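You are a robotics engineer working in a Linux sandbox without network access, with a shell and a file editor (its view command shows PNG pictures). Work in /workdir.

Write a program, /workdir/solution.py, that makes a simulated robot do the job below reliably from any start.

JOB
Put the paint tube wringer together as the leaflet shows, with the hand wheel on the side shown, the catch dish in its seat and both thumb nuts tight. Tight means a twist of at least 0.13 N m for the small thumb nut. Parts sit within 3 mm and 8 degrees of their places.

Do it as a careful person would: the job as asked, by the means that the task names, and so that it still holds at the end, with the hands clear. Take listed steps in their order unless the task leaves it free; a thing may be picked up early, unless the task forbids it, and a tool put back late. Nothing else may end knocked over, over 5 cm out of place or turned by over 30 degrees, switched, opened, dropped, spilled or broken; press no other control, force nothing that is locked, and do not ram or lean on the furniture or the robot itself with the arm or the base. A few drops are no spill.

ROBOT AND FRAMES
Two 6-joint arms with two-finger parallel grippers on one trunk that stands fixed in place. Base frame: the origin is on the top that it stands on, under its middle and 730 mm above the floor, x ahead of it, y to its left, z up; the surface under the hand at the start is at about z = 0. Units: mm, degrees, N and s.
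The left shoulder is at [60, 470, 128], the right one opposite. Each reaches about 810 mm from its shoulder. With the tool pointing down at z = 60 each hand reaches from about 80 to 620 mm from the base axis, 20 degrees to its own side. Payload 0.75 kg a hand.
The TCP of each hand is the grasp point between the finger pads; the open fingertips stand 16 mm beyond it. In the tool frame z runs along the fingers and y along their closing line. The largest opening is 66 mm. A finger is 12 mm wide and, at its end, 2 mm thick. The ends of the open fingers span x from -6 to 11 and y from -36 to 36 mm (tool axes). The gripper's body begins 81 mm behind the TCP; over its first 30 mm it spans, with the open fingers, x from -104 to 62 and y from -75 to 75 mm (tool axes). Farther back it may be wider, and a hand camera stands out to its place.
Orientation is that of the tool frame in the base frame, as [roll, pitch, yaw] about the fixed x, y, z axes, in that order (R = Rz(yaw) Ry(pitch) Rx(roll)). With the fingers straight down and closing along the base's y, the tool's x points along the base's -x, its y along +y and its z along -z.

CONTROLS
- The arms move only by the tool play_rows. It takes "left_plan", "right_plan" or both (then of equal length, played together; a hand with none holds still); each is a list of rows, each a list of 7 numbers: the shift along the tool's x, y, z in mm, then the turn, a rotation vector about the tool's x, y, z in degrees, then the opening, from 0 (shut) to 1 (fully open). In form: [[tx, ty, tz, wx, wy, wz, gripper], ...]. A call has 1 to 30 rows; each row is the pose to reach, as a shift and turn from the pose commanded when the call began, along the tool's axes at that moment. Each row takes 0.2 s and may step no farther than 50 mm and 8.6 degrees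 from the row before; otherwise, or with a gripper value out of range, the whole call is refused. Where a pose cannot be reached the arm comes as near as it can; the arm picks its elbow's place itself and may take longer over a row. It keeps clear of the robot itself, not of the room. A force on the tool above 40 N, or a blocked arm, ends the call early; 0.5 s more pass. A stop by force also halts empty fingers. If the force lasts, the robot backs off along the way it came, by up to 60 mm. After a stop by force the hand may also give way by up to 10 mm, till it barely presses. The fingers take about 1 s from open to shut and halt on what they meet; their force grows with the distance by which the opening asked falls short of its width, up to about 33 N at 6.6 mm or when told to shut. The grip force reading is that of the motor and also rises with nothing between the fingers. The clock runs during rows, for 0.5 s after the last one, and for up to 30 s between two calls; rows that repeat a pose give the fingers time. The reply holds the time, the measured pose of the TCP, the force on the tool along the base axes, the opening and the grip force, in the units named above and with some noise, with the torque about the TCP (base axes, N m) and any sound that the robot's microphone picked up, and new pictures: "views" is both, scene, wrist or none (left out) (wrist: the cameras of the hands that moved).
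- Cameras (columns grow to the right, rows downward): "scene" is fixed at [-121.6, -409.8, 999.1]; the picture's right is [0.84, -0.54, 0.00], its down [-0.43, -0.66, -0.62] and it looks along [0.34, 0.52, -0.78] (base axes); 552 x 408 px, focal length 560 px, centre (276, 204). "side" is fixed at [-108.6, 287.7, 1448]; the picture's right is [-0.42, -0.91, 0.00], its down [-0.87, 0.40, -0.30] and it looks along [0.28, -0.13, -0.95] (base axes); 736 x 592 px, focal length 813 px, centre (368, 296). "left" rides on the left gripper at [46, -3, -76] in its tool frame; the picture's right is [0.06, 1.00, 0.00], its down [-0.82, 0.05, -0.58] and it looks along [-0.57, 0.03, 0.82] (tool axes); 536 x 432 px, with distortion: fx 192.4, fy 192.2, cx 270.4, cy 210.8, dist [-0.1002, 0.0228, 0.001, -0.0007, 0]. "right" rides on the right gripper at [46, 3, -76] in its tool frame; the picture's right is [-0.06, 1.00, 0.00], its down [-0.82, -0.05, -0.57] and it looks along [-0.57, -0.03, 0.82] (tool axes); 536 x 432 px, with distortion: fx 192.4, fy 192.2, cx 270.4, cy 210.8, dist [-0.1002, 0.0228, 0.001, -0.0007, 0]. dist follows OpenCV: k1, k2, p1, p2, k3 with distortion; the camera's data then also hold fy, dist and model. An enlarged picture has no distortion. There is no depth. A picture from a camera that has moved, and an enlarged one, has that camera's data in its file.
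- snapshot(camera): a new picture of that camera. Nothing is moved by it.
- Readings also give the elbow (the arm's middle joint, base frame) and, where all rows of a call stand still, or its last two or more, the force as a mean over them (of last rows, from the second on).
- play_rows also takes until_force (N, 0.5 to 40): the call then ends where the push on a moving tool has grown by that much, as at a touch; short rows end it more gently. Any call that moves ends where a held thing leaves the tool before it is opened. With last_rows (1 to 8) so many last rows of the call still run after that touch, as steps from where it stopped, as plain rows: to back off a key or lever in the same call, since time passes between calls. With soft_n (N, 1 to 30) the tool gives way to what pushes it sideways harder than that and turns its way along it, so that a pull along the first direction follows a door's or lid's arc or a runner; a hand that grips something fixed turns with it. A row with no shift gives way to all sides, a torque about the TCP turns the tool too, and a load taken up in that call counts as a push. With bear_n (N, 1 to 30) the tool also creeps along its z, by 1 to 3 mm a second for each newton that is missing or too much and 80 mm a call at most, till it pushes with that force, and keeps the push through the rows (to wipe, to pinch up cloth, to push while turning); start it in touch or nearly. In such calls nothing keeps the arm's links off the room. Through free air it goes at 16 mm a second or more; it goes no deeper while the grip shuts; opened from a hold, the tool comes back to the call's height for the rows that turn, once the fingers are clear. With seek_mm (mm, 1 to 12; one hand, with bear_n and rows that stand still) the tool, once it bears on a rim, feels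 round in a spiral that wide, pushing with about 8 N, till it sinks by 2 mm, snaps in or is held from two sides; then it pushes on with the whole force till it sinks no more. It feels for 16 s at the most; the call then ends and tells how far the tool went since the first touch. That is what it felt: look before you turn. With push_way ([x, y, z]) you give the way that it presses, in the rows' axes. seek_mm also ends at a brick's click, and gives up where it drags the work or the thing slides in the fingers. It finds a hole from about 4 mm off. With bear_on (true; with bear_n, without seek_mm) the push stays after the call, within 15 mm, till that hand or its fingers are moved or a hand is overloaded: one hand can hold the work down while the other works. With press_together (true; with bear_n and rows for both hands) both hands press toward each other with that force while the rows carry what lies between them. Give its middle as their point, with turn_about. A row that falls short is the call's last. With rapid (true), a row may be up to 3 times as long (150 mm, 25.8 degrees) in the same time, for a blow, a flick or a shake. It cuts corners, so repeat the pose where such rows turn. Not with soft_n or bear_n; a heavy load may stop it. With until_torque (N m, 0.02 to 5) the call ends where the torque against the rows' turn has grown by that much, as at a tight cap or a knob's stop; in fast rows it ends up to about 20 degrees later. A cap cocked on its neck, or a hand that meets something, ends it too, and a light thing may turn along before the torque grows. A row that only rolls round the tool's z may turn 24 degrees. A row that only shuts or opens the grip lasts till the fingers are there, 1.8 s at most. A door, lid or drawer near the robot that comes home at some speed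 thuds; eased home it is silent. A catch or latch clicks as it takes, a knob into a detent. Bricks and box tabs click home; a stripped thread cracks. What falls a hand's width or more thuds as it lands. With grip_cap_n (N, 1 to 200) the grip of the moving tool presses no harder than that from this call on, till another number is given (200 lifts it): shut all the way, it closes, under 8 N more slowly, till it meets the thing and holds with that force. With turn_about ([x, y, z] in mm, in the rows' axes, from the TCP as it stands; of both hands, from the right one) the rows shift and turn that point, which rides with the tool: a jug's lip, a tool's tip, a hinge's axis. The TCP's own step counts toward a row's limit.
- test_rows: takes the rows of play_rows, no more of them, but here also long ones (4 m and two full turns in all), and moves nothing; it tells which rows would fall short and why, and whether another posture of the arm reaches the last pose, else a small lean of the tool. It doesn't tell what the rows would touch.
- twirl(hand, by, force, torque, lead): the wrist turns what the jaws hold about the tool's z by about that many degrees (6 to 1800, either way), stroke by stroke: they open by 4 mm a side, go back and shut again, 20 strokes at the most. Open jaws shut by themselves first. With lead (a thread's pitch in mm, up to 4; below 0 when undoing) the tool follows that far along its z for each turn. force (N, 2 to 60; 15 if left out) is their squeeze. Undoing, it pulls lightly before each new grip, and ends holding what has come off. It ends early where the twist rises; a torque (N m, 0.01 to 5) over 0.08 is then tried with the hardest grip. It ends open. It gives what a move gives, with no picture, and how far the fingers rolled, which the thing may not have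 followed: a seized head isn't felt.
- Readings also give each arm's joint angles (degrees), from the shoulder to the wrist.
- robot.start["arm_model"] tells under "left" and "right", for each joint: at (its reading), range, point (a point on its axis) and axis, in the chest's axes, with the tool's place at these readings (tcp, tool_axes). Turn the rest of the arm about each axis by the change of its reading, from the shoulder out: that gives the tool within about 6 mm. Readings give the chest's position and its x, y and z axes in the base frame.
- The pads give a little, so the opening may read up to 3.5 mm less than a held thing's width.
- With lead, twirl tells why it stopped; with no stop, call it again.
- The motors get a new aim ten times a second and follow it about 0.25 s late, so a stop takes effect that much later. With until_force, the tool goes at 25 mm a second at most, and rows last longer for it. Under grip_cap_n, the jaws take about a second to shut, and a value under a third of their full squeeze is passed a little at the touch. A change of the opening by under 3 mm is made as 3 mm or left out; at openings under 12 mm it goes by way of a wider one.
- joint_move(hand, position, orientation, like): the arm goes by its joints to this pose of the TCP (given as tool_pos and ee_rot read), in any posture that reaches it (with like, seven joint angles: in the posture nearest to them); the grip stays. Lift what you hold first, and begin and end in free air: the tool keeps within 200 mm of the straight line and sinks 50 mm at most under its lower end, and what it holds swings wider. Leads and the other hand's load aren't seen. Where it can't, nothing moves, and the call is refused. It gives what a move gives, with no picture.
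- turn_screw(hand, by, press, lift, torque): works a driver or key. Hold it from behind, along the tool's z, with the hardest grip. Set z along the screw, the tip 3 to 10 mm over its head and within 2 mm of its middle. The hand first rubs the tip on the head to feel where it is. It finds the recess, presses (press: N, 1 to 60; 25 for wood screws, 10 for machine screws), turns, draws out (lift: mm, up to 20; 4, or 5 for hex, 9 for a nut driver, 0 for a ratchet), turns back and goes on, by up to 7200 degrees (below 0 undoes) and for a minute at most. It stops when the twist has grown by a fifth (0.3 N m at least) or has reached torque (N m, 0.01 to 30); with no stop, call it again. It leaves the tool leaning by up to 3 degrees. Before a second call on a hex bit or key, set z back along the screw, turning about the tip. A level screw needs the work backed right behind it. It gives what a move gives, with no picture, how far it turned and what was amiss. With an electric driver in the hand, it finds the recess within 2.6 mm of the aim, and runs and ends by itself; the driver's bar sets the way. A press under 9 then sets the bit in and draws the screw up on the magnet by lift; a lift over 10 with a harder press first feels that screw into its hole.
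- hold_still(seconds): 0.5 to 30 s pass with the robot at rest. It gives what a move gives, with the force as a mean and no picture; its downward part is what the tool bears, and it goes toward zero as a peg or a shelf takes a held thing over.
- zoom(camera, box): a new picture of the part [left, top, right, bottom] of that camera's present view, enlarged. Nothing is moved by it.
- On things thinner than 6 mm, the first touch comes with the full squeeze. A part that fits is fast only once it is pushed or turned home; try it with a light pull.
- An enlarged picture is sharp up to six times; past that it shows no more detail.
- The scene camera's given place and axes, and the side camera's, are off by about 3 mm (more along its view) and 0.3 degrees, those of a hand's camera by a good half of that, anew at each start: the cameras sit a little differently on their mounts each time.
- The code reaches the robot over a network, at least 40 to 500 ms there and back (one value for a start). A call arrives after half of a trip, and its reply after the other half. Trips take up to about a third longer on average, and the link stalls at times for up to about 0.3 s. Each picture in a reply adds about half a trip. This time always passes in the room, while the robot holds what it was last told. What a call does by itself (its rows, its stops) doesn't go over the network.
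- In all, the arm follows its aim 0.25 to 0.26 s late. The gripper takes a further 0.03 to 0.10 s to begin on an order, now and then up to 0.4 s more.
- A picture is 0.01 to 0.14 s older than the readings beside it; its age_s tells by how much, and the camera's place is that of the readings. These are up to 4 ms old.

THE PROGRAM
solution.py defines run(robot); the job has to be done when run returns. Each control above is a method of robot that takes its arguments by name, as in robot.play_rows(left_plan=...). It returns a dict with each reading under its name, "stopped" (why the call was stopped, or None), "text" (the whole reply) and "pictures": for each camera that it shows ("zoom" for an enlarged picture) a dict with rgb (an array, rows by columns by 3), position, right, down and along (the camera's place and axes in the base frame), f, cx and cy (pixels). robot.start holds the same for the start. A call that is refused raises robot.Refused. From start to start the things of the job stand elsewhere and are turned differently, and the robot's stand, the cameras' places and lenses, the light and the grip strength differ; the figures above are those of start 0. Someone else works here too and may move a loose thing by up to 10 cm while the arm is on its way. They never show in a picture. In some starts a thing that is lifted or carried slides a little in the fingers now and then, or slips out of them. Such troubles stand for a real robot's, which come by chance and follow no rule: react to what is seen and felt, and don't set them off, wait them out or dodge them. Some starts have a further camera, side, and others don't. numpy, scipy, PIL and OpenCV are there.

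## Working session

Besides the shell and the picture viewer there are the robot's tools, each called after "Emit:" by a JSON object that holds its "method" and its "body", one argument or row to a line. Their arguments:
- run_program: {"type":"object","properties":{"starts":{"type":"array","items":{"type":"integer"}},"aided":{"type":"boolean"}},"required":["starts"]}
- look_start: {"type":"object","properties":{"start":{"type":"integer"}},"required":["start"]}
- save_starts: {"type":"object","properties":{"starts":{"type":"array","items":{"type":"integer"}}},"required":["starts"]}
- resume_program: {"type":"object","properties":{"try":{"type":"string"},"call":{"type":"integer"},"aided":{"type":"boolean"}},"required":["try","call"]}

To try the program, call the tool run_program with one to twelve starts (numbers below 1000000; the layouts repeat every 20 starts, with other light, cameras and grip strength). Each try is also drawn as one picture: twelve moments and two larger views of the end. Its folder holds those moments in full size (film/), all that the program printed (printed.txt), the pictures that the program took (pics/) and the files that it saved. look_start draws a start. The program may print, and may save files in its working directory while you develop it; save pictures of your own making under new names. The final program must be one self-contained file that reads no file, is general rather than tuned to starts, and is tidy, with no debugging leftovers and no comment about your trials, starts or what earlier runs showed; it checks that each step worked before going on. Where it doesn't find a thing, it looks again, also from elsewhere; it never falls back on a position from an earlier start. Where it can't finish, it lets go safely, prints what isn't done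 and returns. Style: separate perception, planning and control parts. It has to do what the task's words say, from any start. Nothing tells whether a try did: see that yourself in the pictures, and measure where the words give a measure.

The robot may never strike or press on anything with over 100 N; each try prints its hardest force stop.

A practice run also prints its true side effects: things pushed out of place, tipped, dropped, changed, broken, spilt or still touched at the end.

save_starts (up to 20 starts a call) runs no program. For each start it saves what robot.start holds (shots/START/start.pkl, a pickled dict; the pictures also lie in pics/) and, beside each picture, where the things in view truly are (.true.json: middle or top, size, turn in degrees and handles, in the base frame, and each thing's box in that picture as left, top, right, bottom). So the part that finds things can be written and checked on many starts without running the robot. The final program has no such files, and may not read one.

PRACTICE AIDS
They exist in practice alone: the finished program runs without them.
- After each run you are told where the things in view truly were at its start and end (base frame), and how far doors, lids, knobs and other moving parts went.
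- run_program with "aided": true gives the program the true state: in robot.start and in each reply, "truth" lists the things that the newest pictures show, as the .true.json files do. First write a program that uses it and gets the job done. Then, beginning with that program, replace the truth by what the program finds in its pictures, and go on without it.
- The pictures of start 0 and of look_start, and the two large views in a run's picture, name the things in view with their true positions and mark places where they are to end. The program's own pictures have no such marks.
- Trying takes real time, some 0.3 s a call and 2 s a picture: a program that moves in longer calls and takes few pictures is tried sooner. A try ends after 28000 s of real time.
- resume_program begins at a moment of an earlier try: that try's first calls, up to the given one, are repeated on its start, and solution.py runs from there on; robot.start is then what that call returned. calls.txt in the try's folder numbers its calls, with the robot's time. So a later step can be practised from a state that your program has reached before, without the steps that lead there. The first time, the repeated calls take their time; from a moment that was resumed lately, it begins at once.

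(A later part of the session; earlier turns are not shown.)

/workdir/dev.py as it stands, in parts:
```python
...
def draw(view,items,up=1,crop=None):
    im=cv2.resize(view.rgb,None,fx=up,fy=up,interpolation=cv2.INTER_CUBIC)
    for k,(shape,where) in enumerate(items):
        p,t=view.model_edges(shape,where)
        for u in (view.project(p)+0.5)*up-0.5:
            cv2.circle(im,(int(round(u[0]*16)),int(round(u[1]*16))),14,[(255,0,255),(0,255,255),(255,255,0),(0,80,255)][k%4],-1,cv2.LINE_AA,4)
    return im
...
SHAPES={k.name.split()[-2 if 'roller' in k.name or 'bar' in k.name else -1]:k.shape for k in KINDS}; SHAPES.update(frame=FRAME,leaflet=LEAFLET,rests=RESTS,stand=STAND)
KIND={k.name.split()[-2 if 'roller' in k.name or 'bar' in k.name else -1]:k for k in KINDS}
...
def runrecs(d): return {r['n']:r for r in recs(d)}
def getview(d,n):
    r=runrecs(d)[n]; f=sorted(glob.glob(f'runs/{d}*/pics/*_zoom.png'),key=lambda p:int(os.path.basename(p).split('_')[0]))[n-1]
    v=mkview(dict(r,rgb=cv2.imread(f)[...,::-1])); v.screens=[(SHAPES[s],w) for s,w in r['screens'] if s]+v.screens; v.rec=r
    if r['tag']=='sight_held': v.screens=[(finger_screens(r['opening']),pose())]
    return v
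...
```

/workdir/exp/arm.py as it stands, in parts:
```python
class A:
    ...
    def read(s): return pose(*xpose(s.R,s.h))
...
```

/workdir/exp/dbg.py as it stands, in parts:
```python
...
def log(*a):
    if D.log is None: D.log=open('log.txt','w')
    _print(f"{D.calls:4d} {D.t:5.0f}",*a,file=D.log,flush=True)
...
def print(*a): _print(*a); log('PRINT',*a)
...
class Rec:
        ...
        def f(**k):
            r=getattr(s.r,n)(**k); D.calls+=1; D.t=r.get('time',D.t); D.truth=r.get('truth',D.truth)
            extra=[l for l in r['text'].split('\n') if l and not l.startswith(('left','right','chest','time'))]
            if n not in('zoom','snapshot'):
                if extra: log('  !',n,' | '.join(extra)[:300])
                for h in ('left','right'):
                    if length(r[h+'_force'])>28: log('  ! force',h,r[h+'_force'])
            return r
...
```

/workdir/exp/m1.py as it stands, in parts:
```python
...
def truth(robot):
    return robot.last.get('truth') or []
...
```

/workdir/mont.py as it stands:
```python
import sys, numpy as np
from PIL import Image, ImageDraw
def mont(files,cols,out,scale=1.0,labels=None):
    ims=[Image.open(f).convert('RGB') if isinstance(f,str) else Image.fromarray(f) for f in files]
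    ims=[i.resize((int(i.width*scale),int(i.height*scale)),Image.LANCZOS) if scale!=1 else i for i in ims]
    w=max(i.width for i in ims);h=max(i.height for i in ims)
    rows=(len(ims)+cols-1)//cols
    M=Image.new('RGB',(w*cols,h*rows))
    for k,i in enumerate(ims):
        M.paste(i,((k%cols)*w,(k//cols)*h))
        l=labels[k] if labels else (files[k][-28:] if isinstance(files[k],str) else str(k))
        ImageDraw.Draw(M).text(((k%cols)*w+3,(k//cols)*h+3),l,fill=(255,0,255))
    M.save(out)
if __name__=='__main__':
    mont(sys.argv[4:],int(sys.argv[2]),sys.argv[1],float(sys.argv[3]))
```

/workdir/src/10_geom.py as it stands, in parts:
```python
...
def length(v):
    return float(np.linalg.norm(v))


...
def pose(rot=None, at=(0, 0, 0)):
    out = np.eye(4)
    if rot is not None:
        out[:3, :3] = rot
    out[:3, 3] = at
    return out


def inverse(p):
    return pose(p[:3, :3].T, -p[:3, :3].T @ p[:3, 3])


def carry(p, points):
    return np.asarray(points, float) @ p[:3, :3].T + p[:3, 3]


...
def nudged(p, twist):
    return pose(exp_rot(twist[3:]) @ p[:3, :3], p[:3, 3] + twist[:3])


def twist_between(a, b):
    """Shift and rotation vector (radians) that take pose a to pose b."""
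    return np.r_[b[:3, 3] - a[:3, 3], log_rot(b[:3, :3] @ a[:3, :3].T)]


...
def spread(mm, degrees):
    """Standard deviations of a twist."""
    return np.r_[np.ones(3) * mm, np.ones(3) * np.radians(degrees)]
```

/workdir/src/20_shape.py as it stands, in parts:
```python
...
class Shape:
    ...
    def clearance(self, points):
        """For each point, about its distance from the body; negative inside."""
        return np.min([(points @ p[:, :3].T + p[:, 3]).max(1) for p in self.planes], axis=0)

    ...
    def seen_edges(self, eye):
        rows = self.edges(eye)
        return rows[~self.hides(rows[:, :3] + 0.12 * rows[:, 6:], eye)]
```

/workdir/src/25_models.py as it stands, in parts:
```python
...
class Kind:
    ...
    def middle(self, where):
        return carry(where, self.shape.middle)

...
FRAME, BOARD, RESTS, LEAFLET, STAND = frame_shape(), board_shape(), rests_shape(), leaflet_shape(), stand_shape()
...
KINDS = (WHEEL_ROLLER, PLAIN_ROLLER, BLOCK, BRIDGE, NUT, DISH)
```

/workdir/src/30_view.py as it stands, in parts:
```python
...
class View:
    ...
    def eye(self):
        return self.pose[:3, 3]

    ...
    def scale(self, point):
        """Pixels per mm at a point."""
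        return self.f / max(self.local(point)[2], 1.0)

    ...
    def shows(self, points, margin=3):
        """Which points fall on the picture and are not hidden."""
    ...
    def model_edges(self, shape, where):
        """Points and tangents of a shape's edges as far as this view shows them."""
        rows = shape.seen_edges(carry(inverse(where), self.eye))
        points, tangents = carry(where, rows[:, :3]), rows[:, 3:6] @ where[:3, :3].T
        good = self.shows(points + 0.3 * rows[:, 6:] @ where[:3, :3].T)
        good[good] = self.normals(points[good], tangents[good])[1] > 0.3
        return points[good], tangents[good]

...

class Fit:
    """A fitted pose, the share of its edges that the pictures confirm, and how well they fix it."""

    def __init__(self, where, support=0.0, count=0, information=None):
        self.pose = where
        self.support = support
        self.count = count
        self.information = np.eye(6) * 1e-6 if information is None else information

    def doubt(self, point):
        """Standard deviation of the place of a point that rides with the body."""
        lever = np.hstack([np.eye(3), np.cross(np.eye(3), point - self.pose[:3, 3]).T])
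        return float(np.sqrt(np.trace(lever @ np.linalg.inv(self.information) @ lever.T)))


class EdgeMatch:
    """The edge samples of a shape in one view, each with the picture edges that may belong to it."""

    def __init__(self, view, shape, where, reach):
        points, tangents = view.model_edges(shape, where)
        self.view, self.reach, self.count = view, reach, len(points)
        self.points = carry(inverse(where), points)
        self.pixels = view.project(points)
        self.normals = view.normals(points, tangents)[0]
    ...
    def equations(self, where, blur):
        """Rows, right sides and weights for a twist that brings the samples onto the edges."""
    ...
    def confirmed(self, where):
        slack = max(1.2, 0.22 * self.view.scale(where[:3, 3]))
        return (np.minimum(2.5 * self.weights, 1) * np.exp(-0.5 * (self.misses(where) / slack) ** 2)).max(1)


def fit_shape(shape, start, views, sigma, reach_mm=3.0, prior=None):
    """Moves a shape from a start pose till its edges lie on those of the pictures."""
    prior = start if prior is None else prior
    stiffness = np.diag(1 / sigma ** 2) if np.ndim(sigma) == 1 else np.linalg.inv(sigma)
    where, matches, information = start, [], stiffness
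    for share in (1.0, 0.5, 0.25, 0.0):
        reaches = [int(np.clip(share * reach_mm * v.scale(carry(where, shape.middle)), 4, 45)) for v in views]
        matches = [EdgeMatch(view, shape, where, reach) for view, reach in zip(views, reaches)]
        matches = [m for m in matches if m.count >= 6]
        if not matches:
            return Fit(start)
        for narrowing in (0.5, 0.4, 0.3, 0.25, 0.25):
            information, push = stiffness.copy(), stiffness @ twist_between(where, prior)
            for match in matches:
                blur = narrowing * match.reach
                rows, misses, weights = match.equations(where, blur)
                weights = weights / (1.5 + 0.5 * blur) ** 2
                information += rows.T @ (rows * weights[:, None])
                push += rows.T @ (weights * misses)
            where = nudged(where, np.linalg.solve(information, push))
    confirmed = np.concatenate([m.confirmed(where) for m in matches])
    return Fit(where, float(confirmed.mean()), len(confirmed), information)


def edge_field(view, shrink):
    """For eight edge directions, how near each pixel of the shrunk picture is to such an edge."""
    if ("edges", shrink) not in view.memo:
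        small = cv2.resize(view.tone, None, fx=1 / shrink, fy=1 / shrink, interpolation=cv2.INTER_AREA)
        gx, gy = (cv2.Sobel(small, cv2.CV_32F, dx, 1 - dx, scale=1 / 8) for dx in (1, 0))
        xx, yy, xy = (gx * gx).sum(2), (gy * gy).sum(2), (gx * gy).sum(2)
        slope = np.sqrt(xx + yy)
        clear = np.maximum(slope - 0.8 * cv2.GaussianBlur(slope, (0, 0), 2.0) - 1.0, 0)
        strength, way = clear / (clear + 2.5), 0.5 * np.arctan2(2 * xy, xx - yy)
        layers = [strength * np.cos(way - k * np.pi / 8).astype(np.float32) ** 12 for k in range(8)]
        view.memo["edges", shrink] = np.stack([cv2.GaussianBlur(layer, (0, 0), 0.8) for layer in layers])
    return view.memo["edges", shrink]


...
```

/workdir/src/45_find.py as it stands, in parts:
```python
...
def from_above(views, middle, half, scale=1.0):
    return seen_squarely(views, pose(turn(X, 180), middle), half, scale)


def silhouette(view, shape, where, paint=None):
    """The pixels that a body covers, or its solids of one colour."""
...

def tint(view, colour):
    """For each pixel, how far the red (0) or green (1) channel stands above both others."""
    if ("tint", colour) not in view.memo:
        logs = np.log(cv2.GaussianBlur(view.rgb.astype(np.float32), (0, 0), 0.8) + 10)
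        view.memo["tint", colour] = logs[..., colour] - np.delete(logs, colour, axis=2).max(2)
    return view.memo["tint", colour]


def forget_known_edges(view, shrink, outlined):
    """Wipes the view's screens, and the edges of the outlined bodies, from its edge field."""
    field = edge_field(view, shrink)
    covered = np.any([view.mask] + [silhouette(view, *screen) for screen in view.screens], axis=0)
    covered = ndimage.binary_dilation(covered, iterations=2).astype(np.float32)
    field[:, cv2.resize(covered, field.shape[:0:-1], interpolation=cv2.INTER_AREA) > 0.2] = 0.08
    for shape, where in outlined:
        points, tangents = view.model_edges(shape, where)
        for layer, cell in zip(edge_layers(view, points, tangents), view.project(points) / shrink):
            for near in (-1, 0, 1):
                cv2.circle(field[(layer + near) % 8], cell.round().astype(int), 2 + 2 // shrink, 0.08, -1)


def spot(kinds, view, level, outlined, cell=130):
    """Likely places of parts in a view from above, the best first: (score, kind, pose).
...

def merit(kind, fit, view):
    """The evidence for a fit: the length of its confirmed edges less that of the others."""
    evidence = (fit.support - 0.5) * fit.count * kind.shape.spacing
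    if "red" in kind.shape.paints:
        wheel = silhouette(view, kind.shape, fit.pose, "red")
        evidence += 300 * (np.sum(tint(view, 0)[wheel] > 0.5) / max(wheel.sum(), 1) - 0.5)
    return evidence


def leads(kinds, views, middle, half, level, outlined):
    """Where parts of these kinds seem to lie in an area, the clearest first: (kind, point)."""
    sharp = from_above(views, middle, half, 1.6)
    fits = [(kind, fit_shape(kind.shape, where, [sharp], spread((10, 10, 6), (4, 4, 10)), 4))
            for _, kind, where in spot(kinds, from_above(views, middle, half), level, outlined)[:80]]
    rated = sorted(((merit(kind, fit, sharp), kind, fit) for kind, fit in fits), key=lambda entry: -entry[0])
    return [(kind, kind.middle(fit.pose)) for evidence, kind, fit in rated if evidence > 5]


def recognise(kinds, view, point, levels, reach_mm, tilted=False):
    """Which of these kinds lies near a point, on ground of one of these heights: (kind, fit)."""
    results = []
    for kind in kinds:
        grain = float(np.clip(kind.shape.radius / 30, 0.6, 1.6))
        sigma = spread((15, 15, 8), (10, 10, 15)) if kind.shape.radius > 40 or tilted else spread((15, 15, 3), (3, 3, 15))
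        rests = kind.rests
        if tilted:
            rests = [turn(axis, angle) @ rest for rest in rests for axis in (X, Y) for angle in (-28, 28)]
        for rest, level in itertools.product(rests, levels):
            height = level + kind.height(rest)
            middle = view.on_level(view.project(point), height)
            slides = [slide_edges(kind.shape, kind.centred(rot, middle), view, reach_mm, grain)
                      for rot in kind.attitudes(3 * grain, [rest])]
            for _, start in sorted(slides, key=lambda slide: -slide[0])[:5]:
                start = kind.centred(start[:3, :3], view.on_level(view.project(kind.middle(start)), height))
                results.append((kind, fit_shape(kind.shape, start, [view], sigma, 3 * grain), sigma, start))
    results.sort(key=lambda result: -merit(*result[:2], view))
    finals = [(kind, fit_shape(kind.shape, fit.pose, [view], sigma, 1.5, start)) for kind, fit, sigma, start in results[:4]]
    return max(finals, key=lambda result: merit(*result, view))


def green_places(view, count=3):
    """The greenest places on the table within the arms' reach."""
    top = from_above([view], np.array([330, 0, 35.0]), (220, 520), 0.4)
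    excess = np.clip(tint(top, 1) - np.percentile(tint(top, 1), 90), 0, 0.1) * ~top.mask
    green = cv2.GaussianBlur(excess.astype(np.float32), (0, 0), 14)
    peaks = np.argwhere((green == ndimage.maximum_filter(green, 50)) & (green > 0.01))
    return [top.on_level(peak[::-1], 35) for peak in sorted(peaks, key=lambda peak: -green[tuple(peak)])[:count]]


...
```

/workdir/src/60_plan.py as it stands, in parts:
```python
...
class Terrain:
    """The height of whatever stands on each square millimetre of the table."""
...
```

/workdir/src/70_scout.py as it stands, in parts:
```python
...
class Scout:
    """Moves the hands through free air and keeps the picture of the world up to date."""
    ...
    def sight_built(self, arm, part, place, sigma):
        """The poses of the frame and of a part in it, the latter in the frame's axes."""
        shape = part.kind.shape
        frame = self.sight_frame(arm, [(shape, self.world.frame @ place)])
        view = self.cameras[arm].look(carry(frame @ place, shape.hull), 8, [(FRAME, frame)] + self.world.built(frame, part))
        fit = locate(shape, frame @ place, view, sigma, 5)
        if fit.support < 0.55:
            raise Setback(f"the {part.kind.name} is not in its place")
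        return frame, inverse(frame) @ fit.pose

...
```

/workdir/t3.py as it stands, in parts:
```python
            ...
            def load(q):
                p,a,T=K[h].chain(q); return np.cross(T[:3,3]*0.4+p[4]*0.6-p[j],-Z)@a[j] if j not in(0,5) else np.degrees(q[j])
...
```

View /workdir/v/a.png

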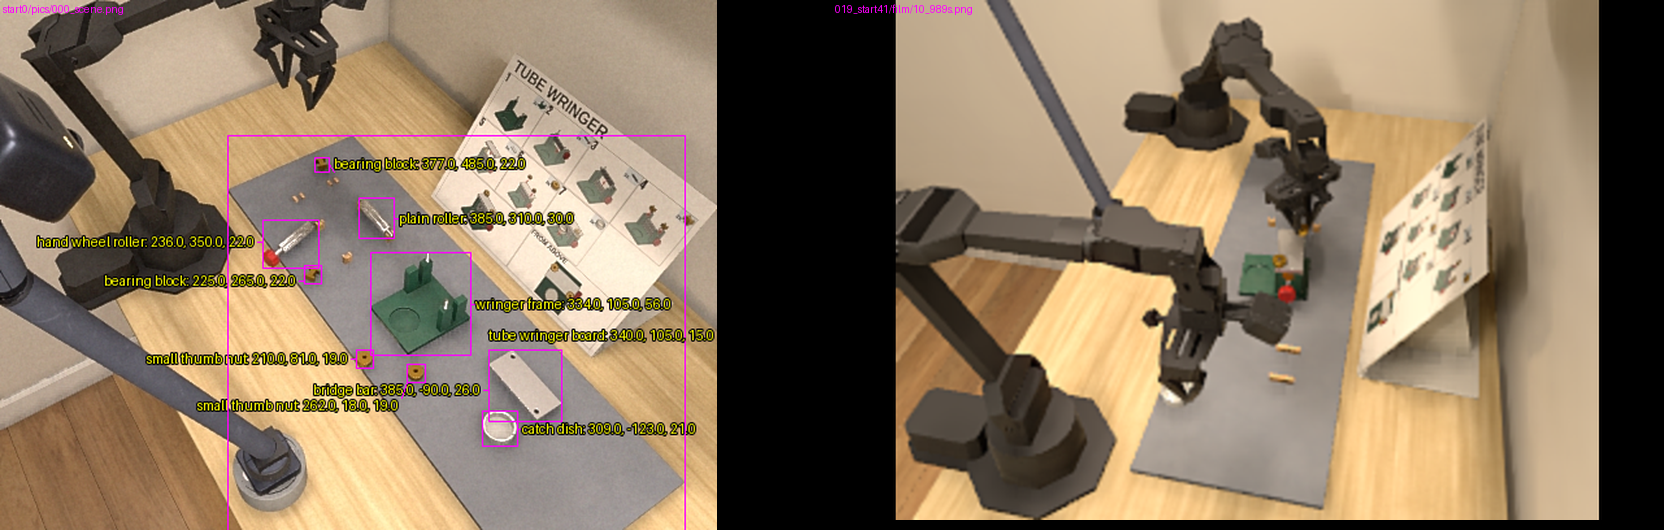

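```bash
cd /workdir && cat >> dev.py <<'E'
TRUTH=pickle.load(open('/workdir/truth.pkl','rb'))
def istrue(d,name,p,tol=22):
    lay=int(d.split('start')[1])%20; word={'wheel':'hand wheel','plain':'plain','block':'block','bridge':'bridge','nut':'nut','dish':'dish'}[name]
    ts=TRUTH[lay]; ts=ts['things'] if isinstance(ts,dict) and 'things' in ts else ts
    return any(word in t['name'] and length(np.array(t['centre'])-p)<tol for t in ts)
E
cat > t20.py <<'E'
from dev import *
print(type(TRUTH),str(TRUTH[0])[:200])
rows=[]
for d in ['019_start40','019_start41','019_start46','019_start49']:
    for n,r in runrecs(d).items():
        if r['tag'] not in('inspect','sight_loose','sight_built'): continue
        v=getview(d,n)
        for name,g,w,s in r['fits'][-1:] if r['tag']!='inspect' else r['fits']:
            k=KIND[name]
            if s<0.55: continue
            tr=istrue(d,name,k.middle(w)) or r['tag']=='sight_built'
            total=len(k.shape.seen_edges(carry(inverse(w),v.eye))); cnt=len(v.model_edges(k.shape,w)[0])
            m=silhouette(v,k.shape,w,k.shape.paints[0])
            if m.sum()<10: continue
            logs=np.log(cv2.GaussianBlur(v.rgb.astype(np.float32),(0,0),0.8)+10)[m]
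            rb=logs[:,0]-logs[:,2]; rg=logs[:,0]-logs[:,1]
            rows.append((name,tr,r['tag'][-5:],d[-2:],n,s,cnt/total,np.percentile(rb,[20,50,80]),np.percentile(rg,[20,50,80])))
rows.sort(key=lambda r:r[:3])
import collections
c=collections.Counter()
for r in rows:
    c[r[:4]]+=1
    if c[r[:4]]<=1 or (not r[1] and r[6]>0.4): print(*r[:5],f"{r[5]:.2f} vis {r[6]:.2f}",r[7],r[8])
E
python3 t20.py
```

```text
<class 'dict'> [{'name': 'hand wheel roller', 'centre': [236.0, 350.0, 22.0], 'size': [124.0, 32.0, 32.0], 'yaw': -164.0, 'tilt': 0, 'foot_top_z': [6.0, 38.0], 'box': [268, 53, 291, 131]}, {'name': 'plain roller', '
block False loose 41 57 0.97 vis 0.65 [0.   0.1  0.54] [-0.02 -0.01  0.1 ]
block False spect 40 29 0.80 vis 0.46 [0.12 0.2  0.33] [0.04 0.07 0.1 ]
block False spect 40 30 0.80 vis 0.51 [0.13 0.13 0.13] [0.05 0.05 0.05]
block False spect 40 33 0.69 vis 0.47 [0.1  0.14 0.33] [0.02 0.05 0.1 ]
block False spect 40 34 0.95 vis 0.44 [0.13 0.13 0.13] [0.05 0.05 0.05]
block False spect 41 27 0.88 vis 0.14 [0.25 0.28 0.31] [0.1  0.13 0.15]
block False spect 41 30 0.57 vis 0.78 [0.2  0.3  0.34] [0.12 0.15 0.16]
block False spect 41 31 0.79 vis 0.53 [0.29 0.34 0.42] [0.14 0.16 0.2 ]
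block False spect 41 34 0.79 vis 0.52 [0.25 0.3  0.37] [0.13 0.15 0.17]
block False spect 46 102 0.71 vis 0.68 [-0.08 -0.06 -0.04] [-0.24 -0.21 -0.18]
block False spect 46 109 0.72 vis 0.41 [-0.23 -0.01  0.12] [-0.49 -0.16  0.05]
block False spect 46 128 0.68 vis 0.60 [0.04 0.14 0.16] [-0.13  0.05  0.05]
block False spect 46 128 0.72 vis 0.64 [0.04 0.14 0.16] [-0.13  0.05  0.05]
block False spect 46 146 0.59 vis 0.75 [0.4  0.42 0.44] [0.18 0.19 0.2 ]
block False spect 46 148 0.64 vis 0.72 [0.2  0.55 0.6 ] [0.09 0.22 0.25]
block False spect 46 149 0.67 vis 0.77 [0.49 0.51 0.54] [0.19 0.21 0.23]
block False spect 46 196 0.66 vis 0.71 [0.57 0.59 0.61] [0.24 0.24 0.25]
block True built 40 62 0.95 vis 0.76 [0.55 1.27 1.54] [0.04 0.28 0.33]
block True built 41 62 0.97 vis 0.56 [0.47 0.83 1.09] [0.02 0.18 0.27]
block True built 46 57 0.97 vis 0.76 [0.6  1.6  1.66] [0.06 0.33 0.35]
block True built 49 58 0.93 vis 0.63 [1.4  1.62 1.75] [0.35 0.38 0.4 ]
block True loose 40 53 0.94 vis 0.78 [0.85 1.15 1.38] [0.25 0.26 0.3 ]
block True loose 41 55 0.97 vis 0.66 [1.31 1.74 1.82] [0.37 0.43 0.44]
block True loose 46 52 0.96 vis 1.00 [0.96 1.59 1.67] [0.23 0.33 0.34]
block True loose 49 46 0.90 vis 0.70 [0.09 0.21 0.42] [0.04 0.04 0.06]
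block True spect 40 23 0.92 vis 0.79 [0.54 1.2  1.26] [0.17 0.26 0.27]
block True spect 41 23 0.93 vis 0.72 [0.71 1.34 1.58] [0.25 0.36 0.4 ]
block True spect 46 29 0.96 vis 0.79 [0.65 1.28 1.34] [0.2  0.27 0.28]
block True spect 49 24 0.94 vis 0.72 [0.71 1.29 1.37] [0.25 0.32 0.33]
bridge False spect 40 27 0.81 vis 0.60 [0.06 0.09 0.13] [-0.    0.01  0.04]
bridge False spect 40 77 0.65 vis 0.68 [0.14 0.4  0.45] [0.05 0.13 0.14]
bridge False spect 40 77 0.59 vis 0.77 [0.14 0.4  0.45] [0.05 0.13 0.15]
bridge False spect 40 96 0.65 vis 0.67 [0.14 0.38 0.45] [0.05 0.11 0.14]
bridge False spect 40 96 0.59 vis 0.77 [0.14 0.39 0.45] [0.05 0.11 0.14]
bridge True built 41 74 0.94 vis 0.93 [0.17 0.19 0.21] [0.08 0.09 0.1 ]
bridge True built 46 69 0.93 vis 0.89 [0.08 0.09 0.12] [0.04 0.05 0.05]
bridge True built 49 70 0.96 vis 0.88 [0.12 0.14 0.18] [0.06 0.07 0.08]
bridge True loose 41 69 0.96 vis 1.00 [0.15 0.18 0.22] [0.07 0.09 0.1 ]
bridge True loose 46 64 0.95 vis 0.99 [0.07 0.1  0.16] [0.04 0.05 0.06]
bridge True loose 49 65 0.97 vis 0.97 [0.11 0.14 0.18] [0.05 0.07 0.08]
bridge True spect 41 39 0.87 vis 0.97 [0.   0.1  0.17] [-0.    0.02  0.08]
bridge True spect 46 36 0.88 vis 0.97 [0.06 0.07 0.08] [0.03 0.04 0.04]
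bridge True spect 49 30 0.86 vis 0.97 [0.08 0.12 0.13] [0.03 0.06 0.06]
dish True built 41 124 0.93 vis 0.99 [0.18 0.21 0.29] [0.07 0.08 0.1 ]
dish True built 49 122 0.93 vis 0.99 [0.16 0.18 0.25] [0.05 0.07 0.09]
dish True loose 41 119 0.91 vis 1.00 [0.16 0.17 0.2 ] [0.06 0.07 0.08]
dish True loose 49 117 0.93 vis 1.00 [0.14 0.15 0.18] [0.05 0.06 0.07]
dish True spect 40 40 0.90 vis 0.89 [0.14 0.15 0.17] [0.08 0.08 0.09]
dish True spect 41 40 0.78 vis 0.89 [0.13 0.18 0.2 ] [0.04 0.07 0.09]
dish True spect 46 37 0.94 vis 0.89 [0.08 0.1  0.12] [0.02 0.04 0.05]
dish True spect 49 31 0.88 vis 0.89 [0.14 0.16 0.18] [0.05 0.06 0.07]
nut False spect 40 29 0.67 vis 0.58 [0.12 0.14 0.34] [0.03 0.05 0.11]
nut False spect 40 33 0.71 vis 0.53 [0.11 0.14 0.31] [0.02 0.05 0.09]
nut False spect 40 80 0.58 vis 0.79 [0.11 0.14 0.32] [0.03 0.05 0.1 ]
nut False spect 40 98 0.82 vis 0.47 [0.07 0.12 0.16] [-0.19 -0.14  0.03]
nut False spect 41 27 0.57 vis 0.82 [0.25 0.28 0.31] [0.1  0.13 0.15]
nut False spect 41 29 0.57 vis 0.80 [0.62 0.65 0.66] [0.24 0.25 0.25]
nut False spect 41 33 0.57 vis 0.85 [0.05 0.26 0.3 ] [0.02 0.13 0.14]
nut False spect 46 103 0.61 vis 0.82 [0.02 0.02 0.03] [-0.    0.01  0.01]
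nut False spect 46 104 0.59 vis 0.72 [-0.13 -0.11 -0.09] [-0.34 -0.31 -0.28]
nut False spect 46 105 0.56 vis 0.80 [0.43 0.46 0.48] [0.13 0.14 0.15]
nut False spect 46 107 0.55 vis 0.80 [0.44 0.47 0.51] [0.13 0.14 0.15]
nut False spect 46 127 0.61 vis 0.80 [0.03 0.14 0.15] [-0.15  0.05  0.05]
nut False spect 46 145 0.58 vis 0.80 [0.51 0.72 0.84] [0.16 0.24 0.28]
nut False spect 46 147 0.64 vis 0.82 [0.51 0.53 0.56] [0.15 0.16 0.17]
nut False spect 46 148 0.57 vis 0.81 [0.56 0.58 0.61] [0.23 0.24 0.25]
nut False spect 46 149 0.59 vis 0.82 [0.49 0.51 0.52] [0.21 0.22 0.22]
nut False spect 46 151 0.61 vis 0.81 [0.6  0.64 0.69] [0.24 0.25 0.26]
nut False spect 46 152 0.59 vis 0.82 [0.29 0.4  0.43] [0.14 0.17 0.18]
nut False spect 46 152 0.58 vis 0.82 [0.39 0.43 0.45] [0.18 0.19 0.2 ]
nut False spect 46 153 0.71 vis 0.83 [0.49 0.51 0.54] [0.14 0.15 0.16]
nut False spect 46 196 0.60 vis 0.82 [0.56 0.58 0.6 ] [0.23 0.24 0.25]
nut False spect 46 197 0.62 vis 0.81 [0.65 0.68 0.74] [0.23 0.24 0.27]
nut False spect 46 198 0.61 vis 0.81 [0.31 0.4  0.44] [0.15 0.17 0.19]
nut False spect 46 199 0.56 vis 0.82 [0.49 0.52 0.55] [0.15 0.15 0.16]
nut False spect 46 209 0.69 vis 0.81 [0.12 0.2  0.23] [0.04 0.09 0.1 ]
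nut False spect 46 242 0.70 vis 0.82 [0.68 0.71 0.93] [0.23 0.24 0.31]
nut True built 41 80 0.79 vis 1.00 [1.32 1.65 1.74] [0.34 0.37 0.39]
nut True built 46 75 0.73 vis 1.00 [1.1  1.52 1.59] [0.28 0.33 0.35]
nut True built 49 76 0.78 vis 1.00 [1.23 1.47 1.56] [0.31 0.33 0.35]
nut True loose 41 75 0.78 vis 1.00 [1.3  1.62 1.7 ] [0.33 0.36 0.38]
nut True loose 46 70 0.73 vis 1.00 [1.27 1.36 1.43] [0.28 0.3  0.32]
nut True loose 49 71 0.81 vis 1.00 [1.18 1.47 1.53] [0.29 0.33 0.34]
nut True spect 40 25 0.72 vis 0.88 [1.15 1.61 1.69] [0.27 0.35 0.37]
nut True spect 41 41 0.70 vis 0.87 [0.22 0.48 0.72] [-0.    0.03  0.14]
nut True spect 46 38 0.79 vis 0.88 [1.12 1.34 1.42] [0.26 0.29 0.31]
nut True spect 49 32 0.78 vis 0.88 [1.15 1.34 1.45] [0.28 0.31 0.33]
plain True built 40 52 0.86 vis 0.94 [0.06 0.12 0.16] [-0.    0.03  0.05]
plain True built 41 54 0.87 vis 0.77 [0.09 0.27 0.32] [0.   0.11 0.14]
plain True built 46 51 0.87 vis 0.86 [0.07 0.13 0.17] [-0.    0.03  0.05]
plain True built 49 45 0.78 vis 0.80 [0.1  0.2  0.25] [0.01 0.08 0.11]
plain True loose 40 47 0.80 vis 0.90 [0.06 0.12 0.16] [0.02 0.05 0.06]
plain True loose 41 49 0.87 vis 0.82 [0.21 0.3  0.35] [0.11 0.14 0.16]
plain True loose 46 46 0.88 vis 0.82 [0.08 0.14 0.19] [0.02 0.05 0.06]
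plain True loose 49 40 0.76 vis 0.83 [0.13 0.22 0.26] [0.06 0.1  0.12]
plain True spect 40 26 0.88 vis 0.84 [0.04 0.1  0.14] [0.01 0.04 0.05]
plain True spect 41 24 0.88 vis 0.83 [0.18 0.28 0.33] [0.1  0.14 0.16]
plain True spect 46 31 0.86 vis 0.82 [0.05 0.11 0.16] [0.02 0.04 0.06]
plain True spect 49 23 0.87 vis 0.83 [0.1  0.19 0.23] [0.05 0.09 0.11]
wheel True built 40 46 0.86 vis 0.58 [0.07 0.11 0.15] [-0.    0.03  0.05]
wheel True built 41 48 0.83 vis 0.77 [0.21 0.3  0.34] [0.04 0.12 0.15]
wheel True built 46 45 0.84 vis 0.66 [0.09 0.13 0.17] [-0.    0.03  0.05]
wheel True built 49 39 0.82 vis 0.87 [0.12 0.2  0.24] [0.01 0.08 0.1 ]
wheel True loose 40 41 0.89 vis 0.95 [0.08 0.15 0.19] [0.03 0.06 0.07]
wheel True loose 41 43 0.79 vis 0.95 [0.26 0.34 0.42] [0.12 0.16 0.19]
wheel True loose 46 40 0.86 vis 0.96 [0.07 0.13 0.18] [0.02 0.04 0.06]
wheel True loose 49 34 0.80 vis 0.92 [0.13 0.2  0.29] [0.06 0.1  0.13]
wheel True spect 40 22 0.84 vis 0.91 [0.04 0.12 0.16] [0.01 0.04 0.06]
wheel True spect 41 22 0.89 vis 0.92 [0.21 0.31 0.4 ] [0.09 0.15 0.18]
wheel True spect 46 28 0.75 vis 0.94 [0.03 0.09 0.15] [0.   0.03 0.05]
wheel True spect 49 22 0.82 vis 0.93 [0.12 0.22 0.29] [0.06 0.1  0.13]
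```

```bash
cd /workdir && cat > t21.py <<'E'
from dev import *
ims=[];lab=[]
for a in sys.argv[1:]:
    d,n=a.split(':'); v=getview(d,int(n)); fs=[f for f in v.rec['fits'] if f[0]][-1:]
    ims.append(draw(v,[(SHAPES[f[0]],f[2]) for f in fs])); lab.append(a+''.join(f' {f[0]} {f[3]:.2f}' for f in fs))
mont(ims,min(len(ims),4 if len(ims)>6 else 3),'v/a.png',0.62 if len(ims)>6 else 0.75,lab)
E
python3 t21.py 019_start41:57 019_start49:46 019_start41:41 019_start46:153 019_start46:242 019_start40:27 019_start40:77 019_start46:145
```

```text
(no output)
```

View /workdir/v/a.png

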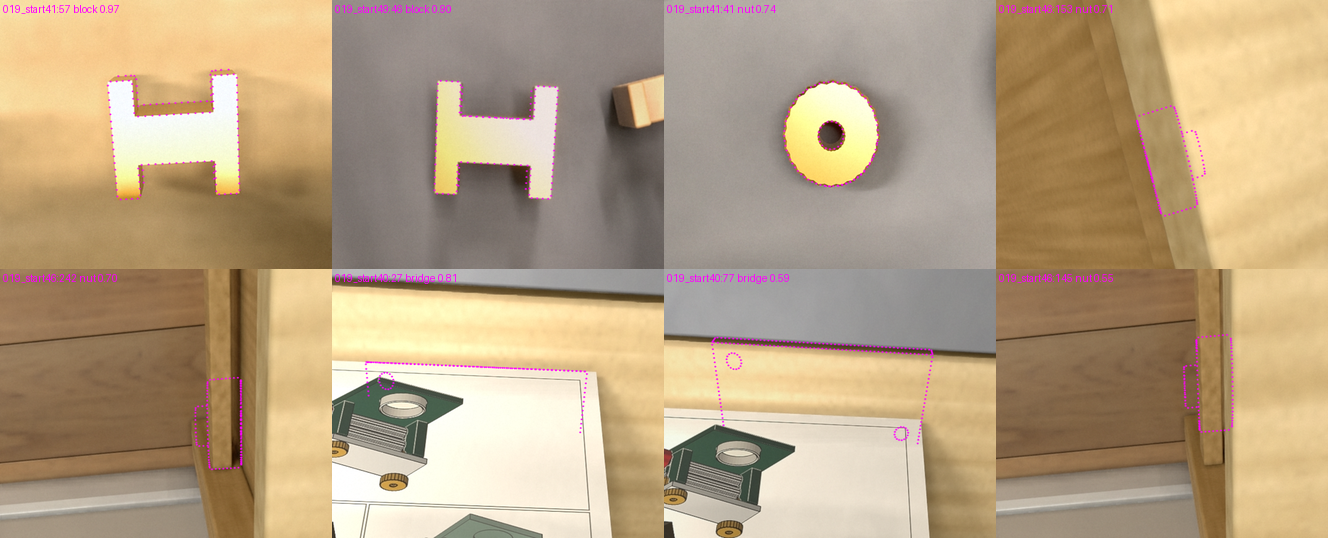

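```bash
cd /workdir && cat > t20.py <<'E'
from dev import *
from scipy.linalg import eigh
rows=[]
for d in ['019_start40','019_start41','019_start46','019_start49']:
    for n,r in runrecs(d).items():
        if r['tag'] not in('inspect','sight_loose','sight_built','sight_held'): continue
        v=getview(d,n)
        for name,g,w,s in r['fits'][-1:] if r['tag']!='inspect' else r['fits']:
            k=KIND[name]
            if s<0.5: continue
            tr=istrue(d,name,k.middle(w)) or r['tag'] in('sight_built','sight_held')
            m=EdgeMatch(v,k.shape,w,4)
            if m.count<6: continue
            c=m.confirmed(w); N=m.normals
            ev=eigh((N*c[:,None]).T@N,N.T@N+np.eye(2))[0]
            total=len(k.shape.seen_edges(carry(inverse(w),v.eye)))
            P=carry(w,k.shape.filling)
            pen=max([-sh.clearance(carry(inverse(ww),P)).min() for sh,ww in v.screens[:-1]] or [0])
            vis=v.shows(P+[0,0,0]).mean()
            rows.append((name,tr,r['tag'][-5:],d[-2:],n,s,ev[0],m.count/total,pen,vis))
import collections
g=collections.defaultdict(list)
for r in rows: g[r[:3]].append(r)
for key in sorted(g):
    a=np.array([r[5:] for r in g[key]])
    if key[1]: print(key,len(a),'min',a.min(0),'max',a.max(0))
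    else:
        print(key,len(a))
        for r in sorted(g[key],key=lambda r:-r[6])[:8]: print('     ',r[3:5],np.array(r[5:]))
E
python3 t20.py
```

```text
('block', False, 'loose') 1
      ('41', 57) [  0.97   0.94   0.65 -55.39   1.  ]
('block', False, 'spect') 27
      ('40', 32) [ 0.84  0.66  0.09 17.67  0.02]
      ('46', 149) [   0.67    0.64    0.77 -282.59    1.  ]
      ('46', 196) [   0.66    0.62    0.71 -271.42    1.  ]
      ('46', 148) [   0.64    0.61    0.72 -297.45    1.  ]
      ('41', 27) [ 0.88  0.59  0.14 16.29  0.09]
      ('46', 109) [0.72 0.55 0.41 3.71 0.32]
      ('46', 146) [   0.59    0.51    0.75 -277.48    1.  ]
      ('40', 32) [ 0.68  0.42  0.32 10.97  0.4 ]
('block', True, '_held') 19 min [0.94 0.9  0.54 0.   0.64] max [0.99 0.96 0.83 0.   0.7 ]
('block', True, 'built') 8 min [0.93 0.89 0.54 0.55 0.7 ] max [0.97 0.95 0.76 1.06 0.81]
('block', True, 'loose') 9 min [  0.9    0.85   0.66 -53.32   1.  ] max [ 0.97  0.94  1.   -7.64  1.  ]
('block', True, 'spect') 10 min [  0.81   0.79   0.68 -53.75   0.58] max [0.96 0.95 0.79 3.55 1.  ]
('bridge', False, 'spect') 5
      ('40', 27) [ 0.81  0.19  0.6  27.64  0.41]
      ('40', 96) [0.59 0.06 0.77 7.45 0.86]
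      ('40', 77) [0.65 0.05 0.68 9.71 0.72]
      ('40', 96) [0.65 0.05 0.67 9.61 0.71]
      ('40', 77) [0.59 0.03 0.77 7.5  0.83]
('bridge', True, '_held') 6 min [0.88 0.84 0.88 0.   0.96] max [0.92 0.9  0.91 0.   0.97]
('bridge', True, 'built') 3 min [ 0.93  0.86  0.88 -0.1   0.97] max [0.96 0.93 0.93 0.33 0.98]
('bridge', True, 'loose') 3 min [0.95 0.92 0.97 1.19 0.94] max [0.97 0.94 1.   1.74 0.94]
('bridge', True, 'spect') 3 min [0.86 0.73 0.97 2.54 0.94] max [0.88 0.77 0.97 3.31 0.94]
('dish', True, '_held') 4 min [0.84 0.76 0.92 0.   0.95] max [0.87 0.8  0.92 0.   0.96]
('dish', True, 'built') 2 min [0.93 0.87 0.99 4.08 0.75] max [0.93 0.89 0.99 4.15 0.75]
('dish', True, 'loose') 2 min [  0.91   0.86   1.   -89.     1.  ] max [  0.93   0.88   1.   -71.2    1.  ]
('dish', True, 'spect') 8 min [   0.78    0.89    0.89 -112.33    1.  ] max [  0.98   0.95   0.89 -32.31   1.  ]
('nut', False, 'spect') 56
      ('41', 30) [0.89 0.65 0.25 8.04 0.13]
      ('40', 29) [0.67 0.63 0.58 8.17 0.52]
      ('40', 33) [0.71 0.59 0.53 7.46 0.52]
      ('46', 104) [0.59 0.48 0.72 4.63 0.64]
      ('46', 134) [ 0.69  0.36  0.16 10.86  0.07]
      ('46', 196) [   0.6     0.34    0.82 -265.91    1.  ]
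      ('46', 146) [   0.54    0.34    0.82 -280.52    1.  ]
      ('46', 149) [   0.59    0.34    0.82 -291.95    1.  ]
('nut', True, '_held') 13 min [0.76 0.74 0.7  0.   0.84] max [0.87 0.84 0.86 0.   0.88]
('nut', True, 'built') 45 min [0.7  0.63 0.87 2.17 0.79] max [0.85 0.81 1.   2.89 0.98]
('nut', True, 'loose') 6 min [   0.73    0.7     0.85 -100.74    1.  ] max [  0.87   0.85   1.   -28.39   1.  ]
('nut', True, 'spect') 17 min [   0.7     0.59    0.86 -100.36    1.  ] max [  0.8    0.78   0.88 -20.49   1.  ]
('plain', True, '_held') 8 min [0.66 0.64 0.79 0.   0.98] max [0.87 0.82 0.81 0.   0.98]
('plain', True, 'built') 4 min [0.78 0.62 0.77 0.63 0.85] max [0.87 0.78 0.94 0.77 0.97]
('plain', True, 'loose') 4 min [0.76 0.65 0.82 2.93 0.93] max [0.88 0.85 0.9  3.15 0.97]
('plain', True, 'spect') 4 min [0.86 0.75 0.82 2.77 0.97] max [0.88 0.82 0.84 3.14 0.97]
('wheel', True, '_held') 8 min [0.66 0.61 0.75 0.   0.9 ] max [0.85 0.8  0.86 0.   0.98]
('wheel', True, 'built') 4 min [ 0.82  0.68  0.58 -1.84  0.72] max [ 0.86  0.8   0.87 -0.94  0.98]
('wheel', True, 'loose') 4 min [  0.79   0.73   0.92 -66.94   0.88] max [0.89 0.83 0.96 4.81 1.  ]
('wheel', True, 'spect') 4 min [  0.75   0.72   0.91 -66.88   1.  ] max [ 0.89  0.82  0.94 -1.17  1.  ]
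```

```bash
cd /workdir && python3 - <<'E'
import re
def sub(f,a,b,n=1):
    s=open(f).read(); assert s.count(a)>=1,(f,a); assert n==0 or s.count(a)==n,(f,a,s.count(a)); open(f,'w').write(s.replace(a,b))
open('ed.py','w').write('''def sub(f,a,b,n=1):
    import glob
    f=glob.glob(f'/workdir/src/{f}*.py')[0] if f[0].isdigit() else f
    s=open(f).read(); assert s.count(a)>=1,(f,a); assert n==0 or s.count(a)==n,(f,a,s.count(a)); open(f,'w').write(s.replace(a,b))
def cut(f,a,b,new):
    """replace from a up to (not including) b"""
    import glob
    f=glob.glob(f'/workdir/src/{f}*.py')[0] if f[0].isdigit() else f
    s=open(f).read(); assert s.count(a)==1,(f,a,s.count(a)); i=s.index(a); j=s.index(b,i+1) if b else len(s); open(f,'w').write(s[:i]+new+s[j:])
''')
from ed import sub,cut
cut('30','class Fit:','class EdgeMatch','''class Fit:
    """A fitted pose, how far the picture confirms the model's edges there, and how well it fixes the pose."""

    def __init__(self, where, match=None, information=None):
        self.pose, self.information = where, information
        self.count = 0         # edge samples in sight
        self.support = 0.0     # the share of them that the picture confirms
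        self.weakest = 0.0     # that share among the edges of the worst direction
        if match is not None:
            confirmed, normals = match.confirmed(where), match.normals
            shares = np.linalg.solve(normals.T @ normals + np.eye(2), (normals.T * confirmed) @ normals)
            self.count, self.support = match.count, float(confirmed.mean())
            self.weakest = float(np.linalg.eigvals(shares).real.min())


''')
cut('30','def fit_shape','def edge_field','''def fit_shape(shape, start, view, sigma, reach_mm=3.0, prior=None):
    """Moves a shape from a start pose till its edges lie on those of the picture."""
    prior = start if prior is None else prior
    where, stiffness = start, np.diag(1 / sigma ** 2)
    for share in (1.0, 0.5, 0.25, 0.0):
        reach = int(np.clip(share * reach_mm * view.scale(carry(where, shape.middle)), 4, 45))
        match = EdgeMatch(view, shape, where, reach)
        if match.count < 6:
            return Fit(start)
        for blur in reach * np.array([0.5, 0.4, 0.3, 0.25, 0.25]):
            rows, misses, weights = match.equations(where, blur)
            weights = weights / (1.5 + 0.5 * blur) ** 2
            information = stiffness + rows.T @ (rows * weights[:, None])
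            push = stiffness @ twist_between(where, prior) + rows.T @ (weights * misses)
            where = nudged(where, np.linalg.solve(information, push))
    return Fit(where, match, information)


''')
sub('40','[view]','view',2); sub('45','[view], sigma','view, sigma',2); sub('45','[sharp]','sharp')
cut('45','def tint','def forget_known','''def tint(view, paint):
    """For each pixel, how strongly it has a colour, as the logarithm of a ratio of its channels."""
    if paint not in view.memo:
        red, green, blue = cv2.split(np.log(cv2.GaussianBlur(view.rgb.astype(np.float32), (0, 0), 0.8) + 10))
        view.memo.update(red=red - np.maximum(green, blue), green=green - np.maximum(red, blue),
                         brass=np.minimum(red, green) - blue)
    return view.memo[paint]


''')
cut('45','def merit','def recognise','''def merit(kind, fit, view):
    """The evidence for a fit in mm of edge: those confirmed less the others, with a share for its colour.

    Hidden edges count against it a little, and so does reaching into a known body.
    """
    shape = kind.shape
    hidden = len(shape.seen_edges(carry(inverse(fit.pose), view.eye))) - fit.count
    evidence = ((fit.support + fit.weakest - 1) / 2 * fit.count - 0.1 * hidden) * shape.spacing
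    for paint, least, usual, weight in (("red", 0.5, 0.5, 300), ("brass", 0.65, 0.3, 30)):
        if paint in shape.paints:
            covered = silhouette(view, shape, fit.pose, paint)
            evidence += weight * (np.sum(tint(view, paint)[covered] > least) / max(covered.sum(), 1) - usual)
    points = carry(fit.pose, shape.filling)
    for other, where in view.screens:
        if length(carry(where, other.middle) - points.mean(0)) < other.radius + shape.radius:
            evidence -= 10 * max(-5 - other.clearance(carry(inverse(where), points)).min(), 0)
    return evidence


def leads(kinds, views, middle, half, level, outlined):
    """Where parts of these kinds seem to lie in an area: (evidence, kind, point)."""
    sharp = from_above(views, middle, half, 1.6)
    sharp.screens += outlined
    fits = [(kind, fit_shape(kind.shape, where, sharp, spread((10, 10, 6), (4, 4, 10)), 4))
            for _, kind, where in spot(kinds, from_above(views, middle, half), level, outlined)[:80]]
    return [(merit(kind, fit, sharp), kind, kind.middle(fit.pose)) for kind, fit in fits if fit.support > 0.45]


''')
sub('45','tint(top, 1)','tint(top, "green")',2)
E
cat > t22.py <<'E'
from dev import *
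for d in sys.argv[1:]:
    R=runrecs(d); ns=[n for n,r in R.items() if r['tag'] in('_sweep','<listcomp>')][:8]
    for n in ns[::4]:
        vs=[getview(d,n+i) for i in range(4)]
        board=dict((s,w) for s,w in R[n]['screens'])['rests']
        for v in vs: v.screens=v.screens[:3]+v.screens[-1:]
        mid=carry(board,(-20,220 if n==ns[0] else -220,0)); outl=[(BOARD,board),(FRAME,board)]
        t=time.time(); L=sorted(leads(KINDS,vs,mid,Scout.AREA+20,Terrain(outl[:1]).under,outl),key=lambda l:-l[0])
        nm={k:n for n,k in KIND.items()}
        print(d,n,f"{time.time()-t:.0f}s",' '.join(f"{'+' if istrue(d,nm[k],p) else '~' if any(istrue(d,x,p,k2.shape.radius+8) for x,k2 in KIND.items()) else '-'}{nm[k]}{m:.0f}" for m,k,p in L if m>-3 or istrue(d,nm[k],p)))
E
(python3 t22.py 019_start40 019_start41 & python3 t22.py 019_start46 019_start49; wait) 2>&1 | sort
```

```text
019_start40 18 12s +wheel191 +block93 ~plain77 +block61 -dish40 +nut37 +plain30 ~nut3 ~nut-0
019_start40 36 11s +bridge190 +dish118 +nut71 +nut61 ~block6
019_start41 18 12s +wheel247 +block56 +plain49 +block45 ~plain32 ~block1
019_start41 35 12s +bridge225 +dish113 +nut57 +nut49 ~block10
019_start46 24 11s +wheel229 +block71 ~plain70 +block54 +plain35
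019_start46 32 11s +bridge217 +dish57 +nut53 +nut53
019_start49 18 11s +wheel224 +block82 +plain50 +block25
019_start49 26 12s +bridge190 +dish88 +nut63 +nut54 -bridge35
```

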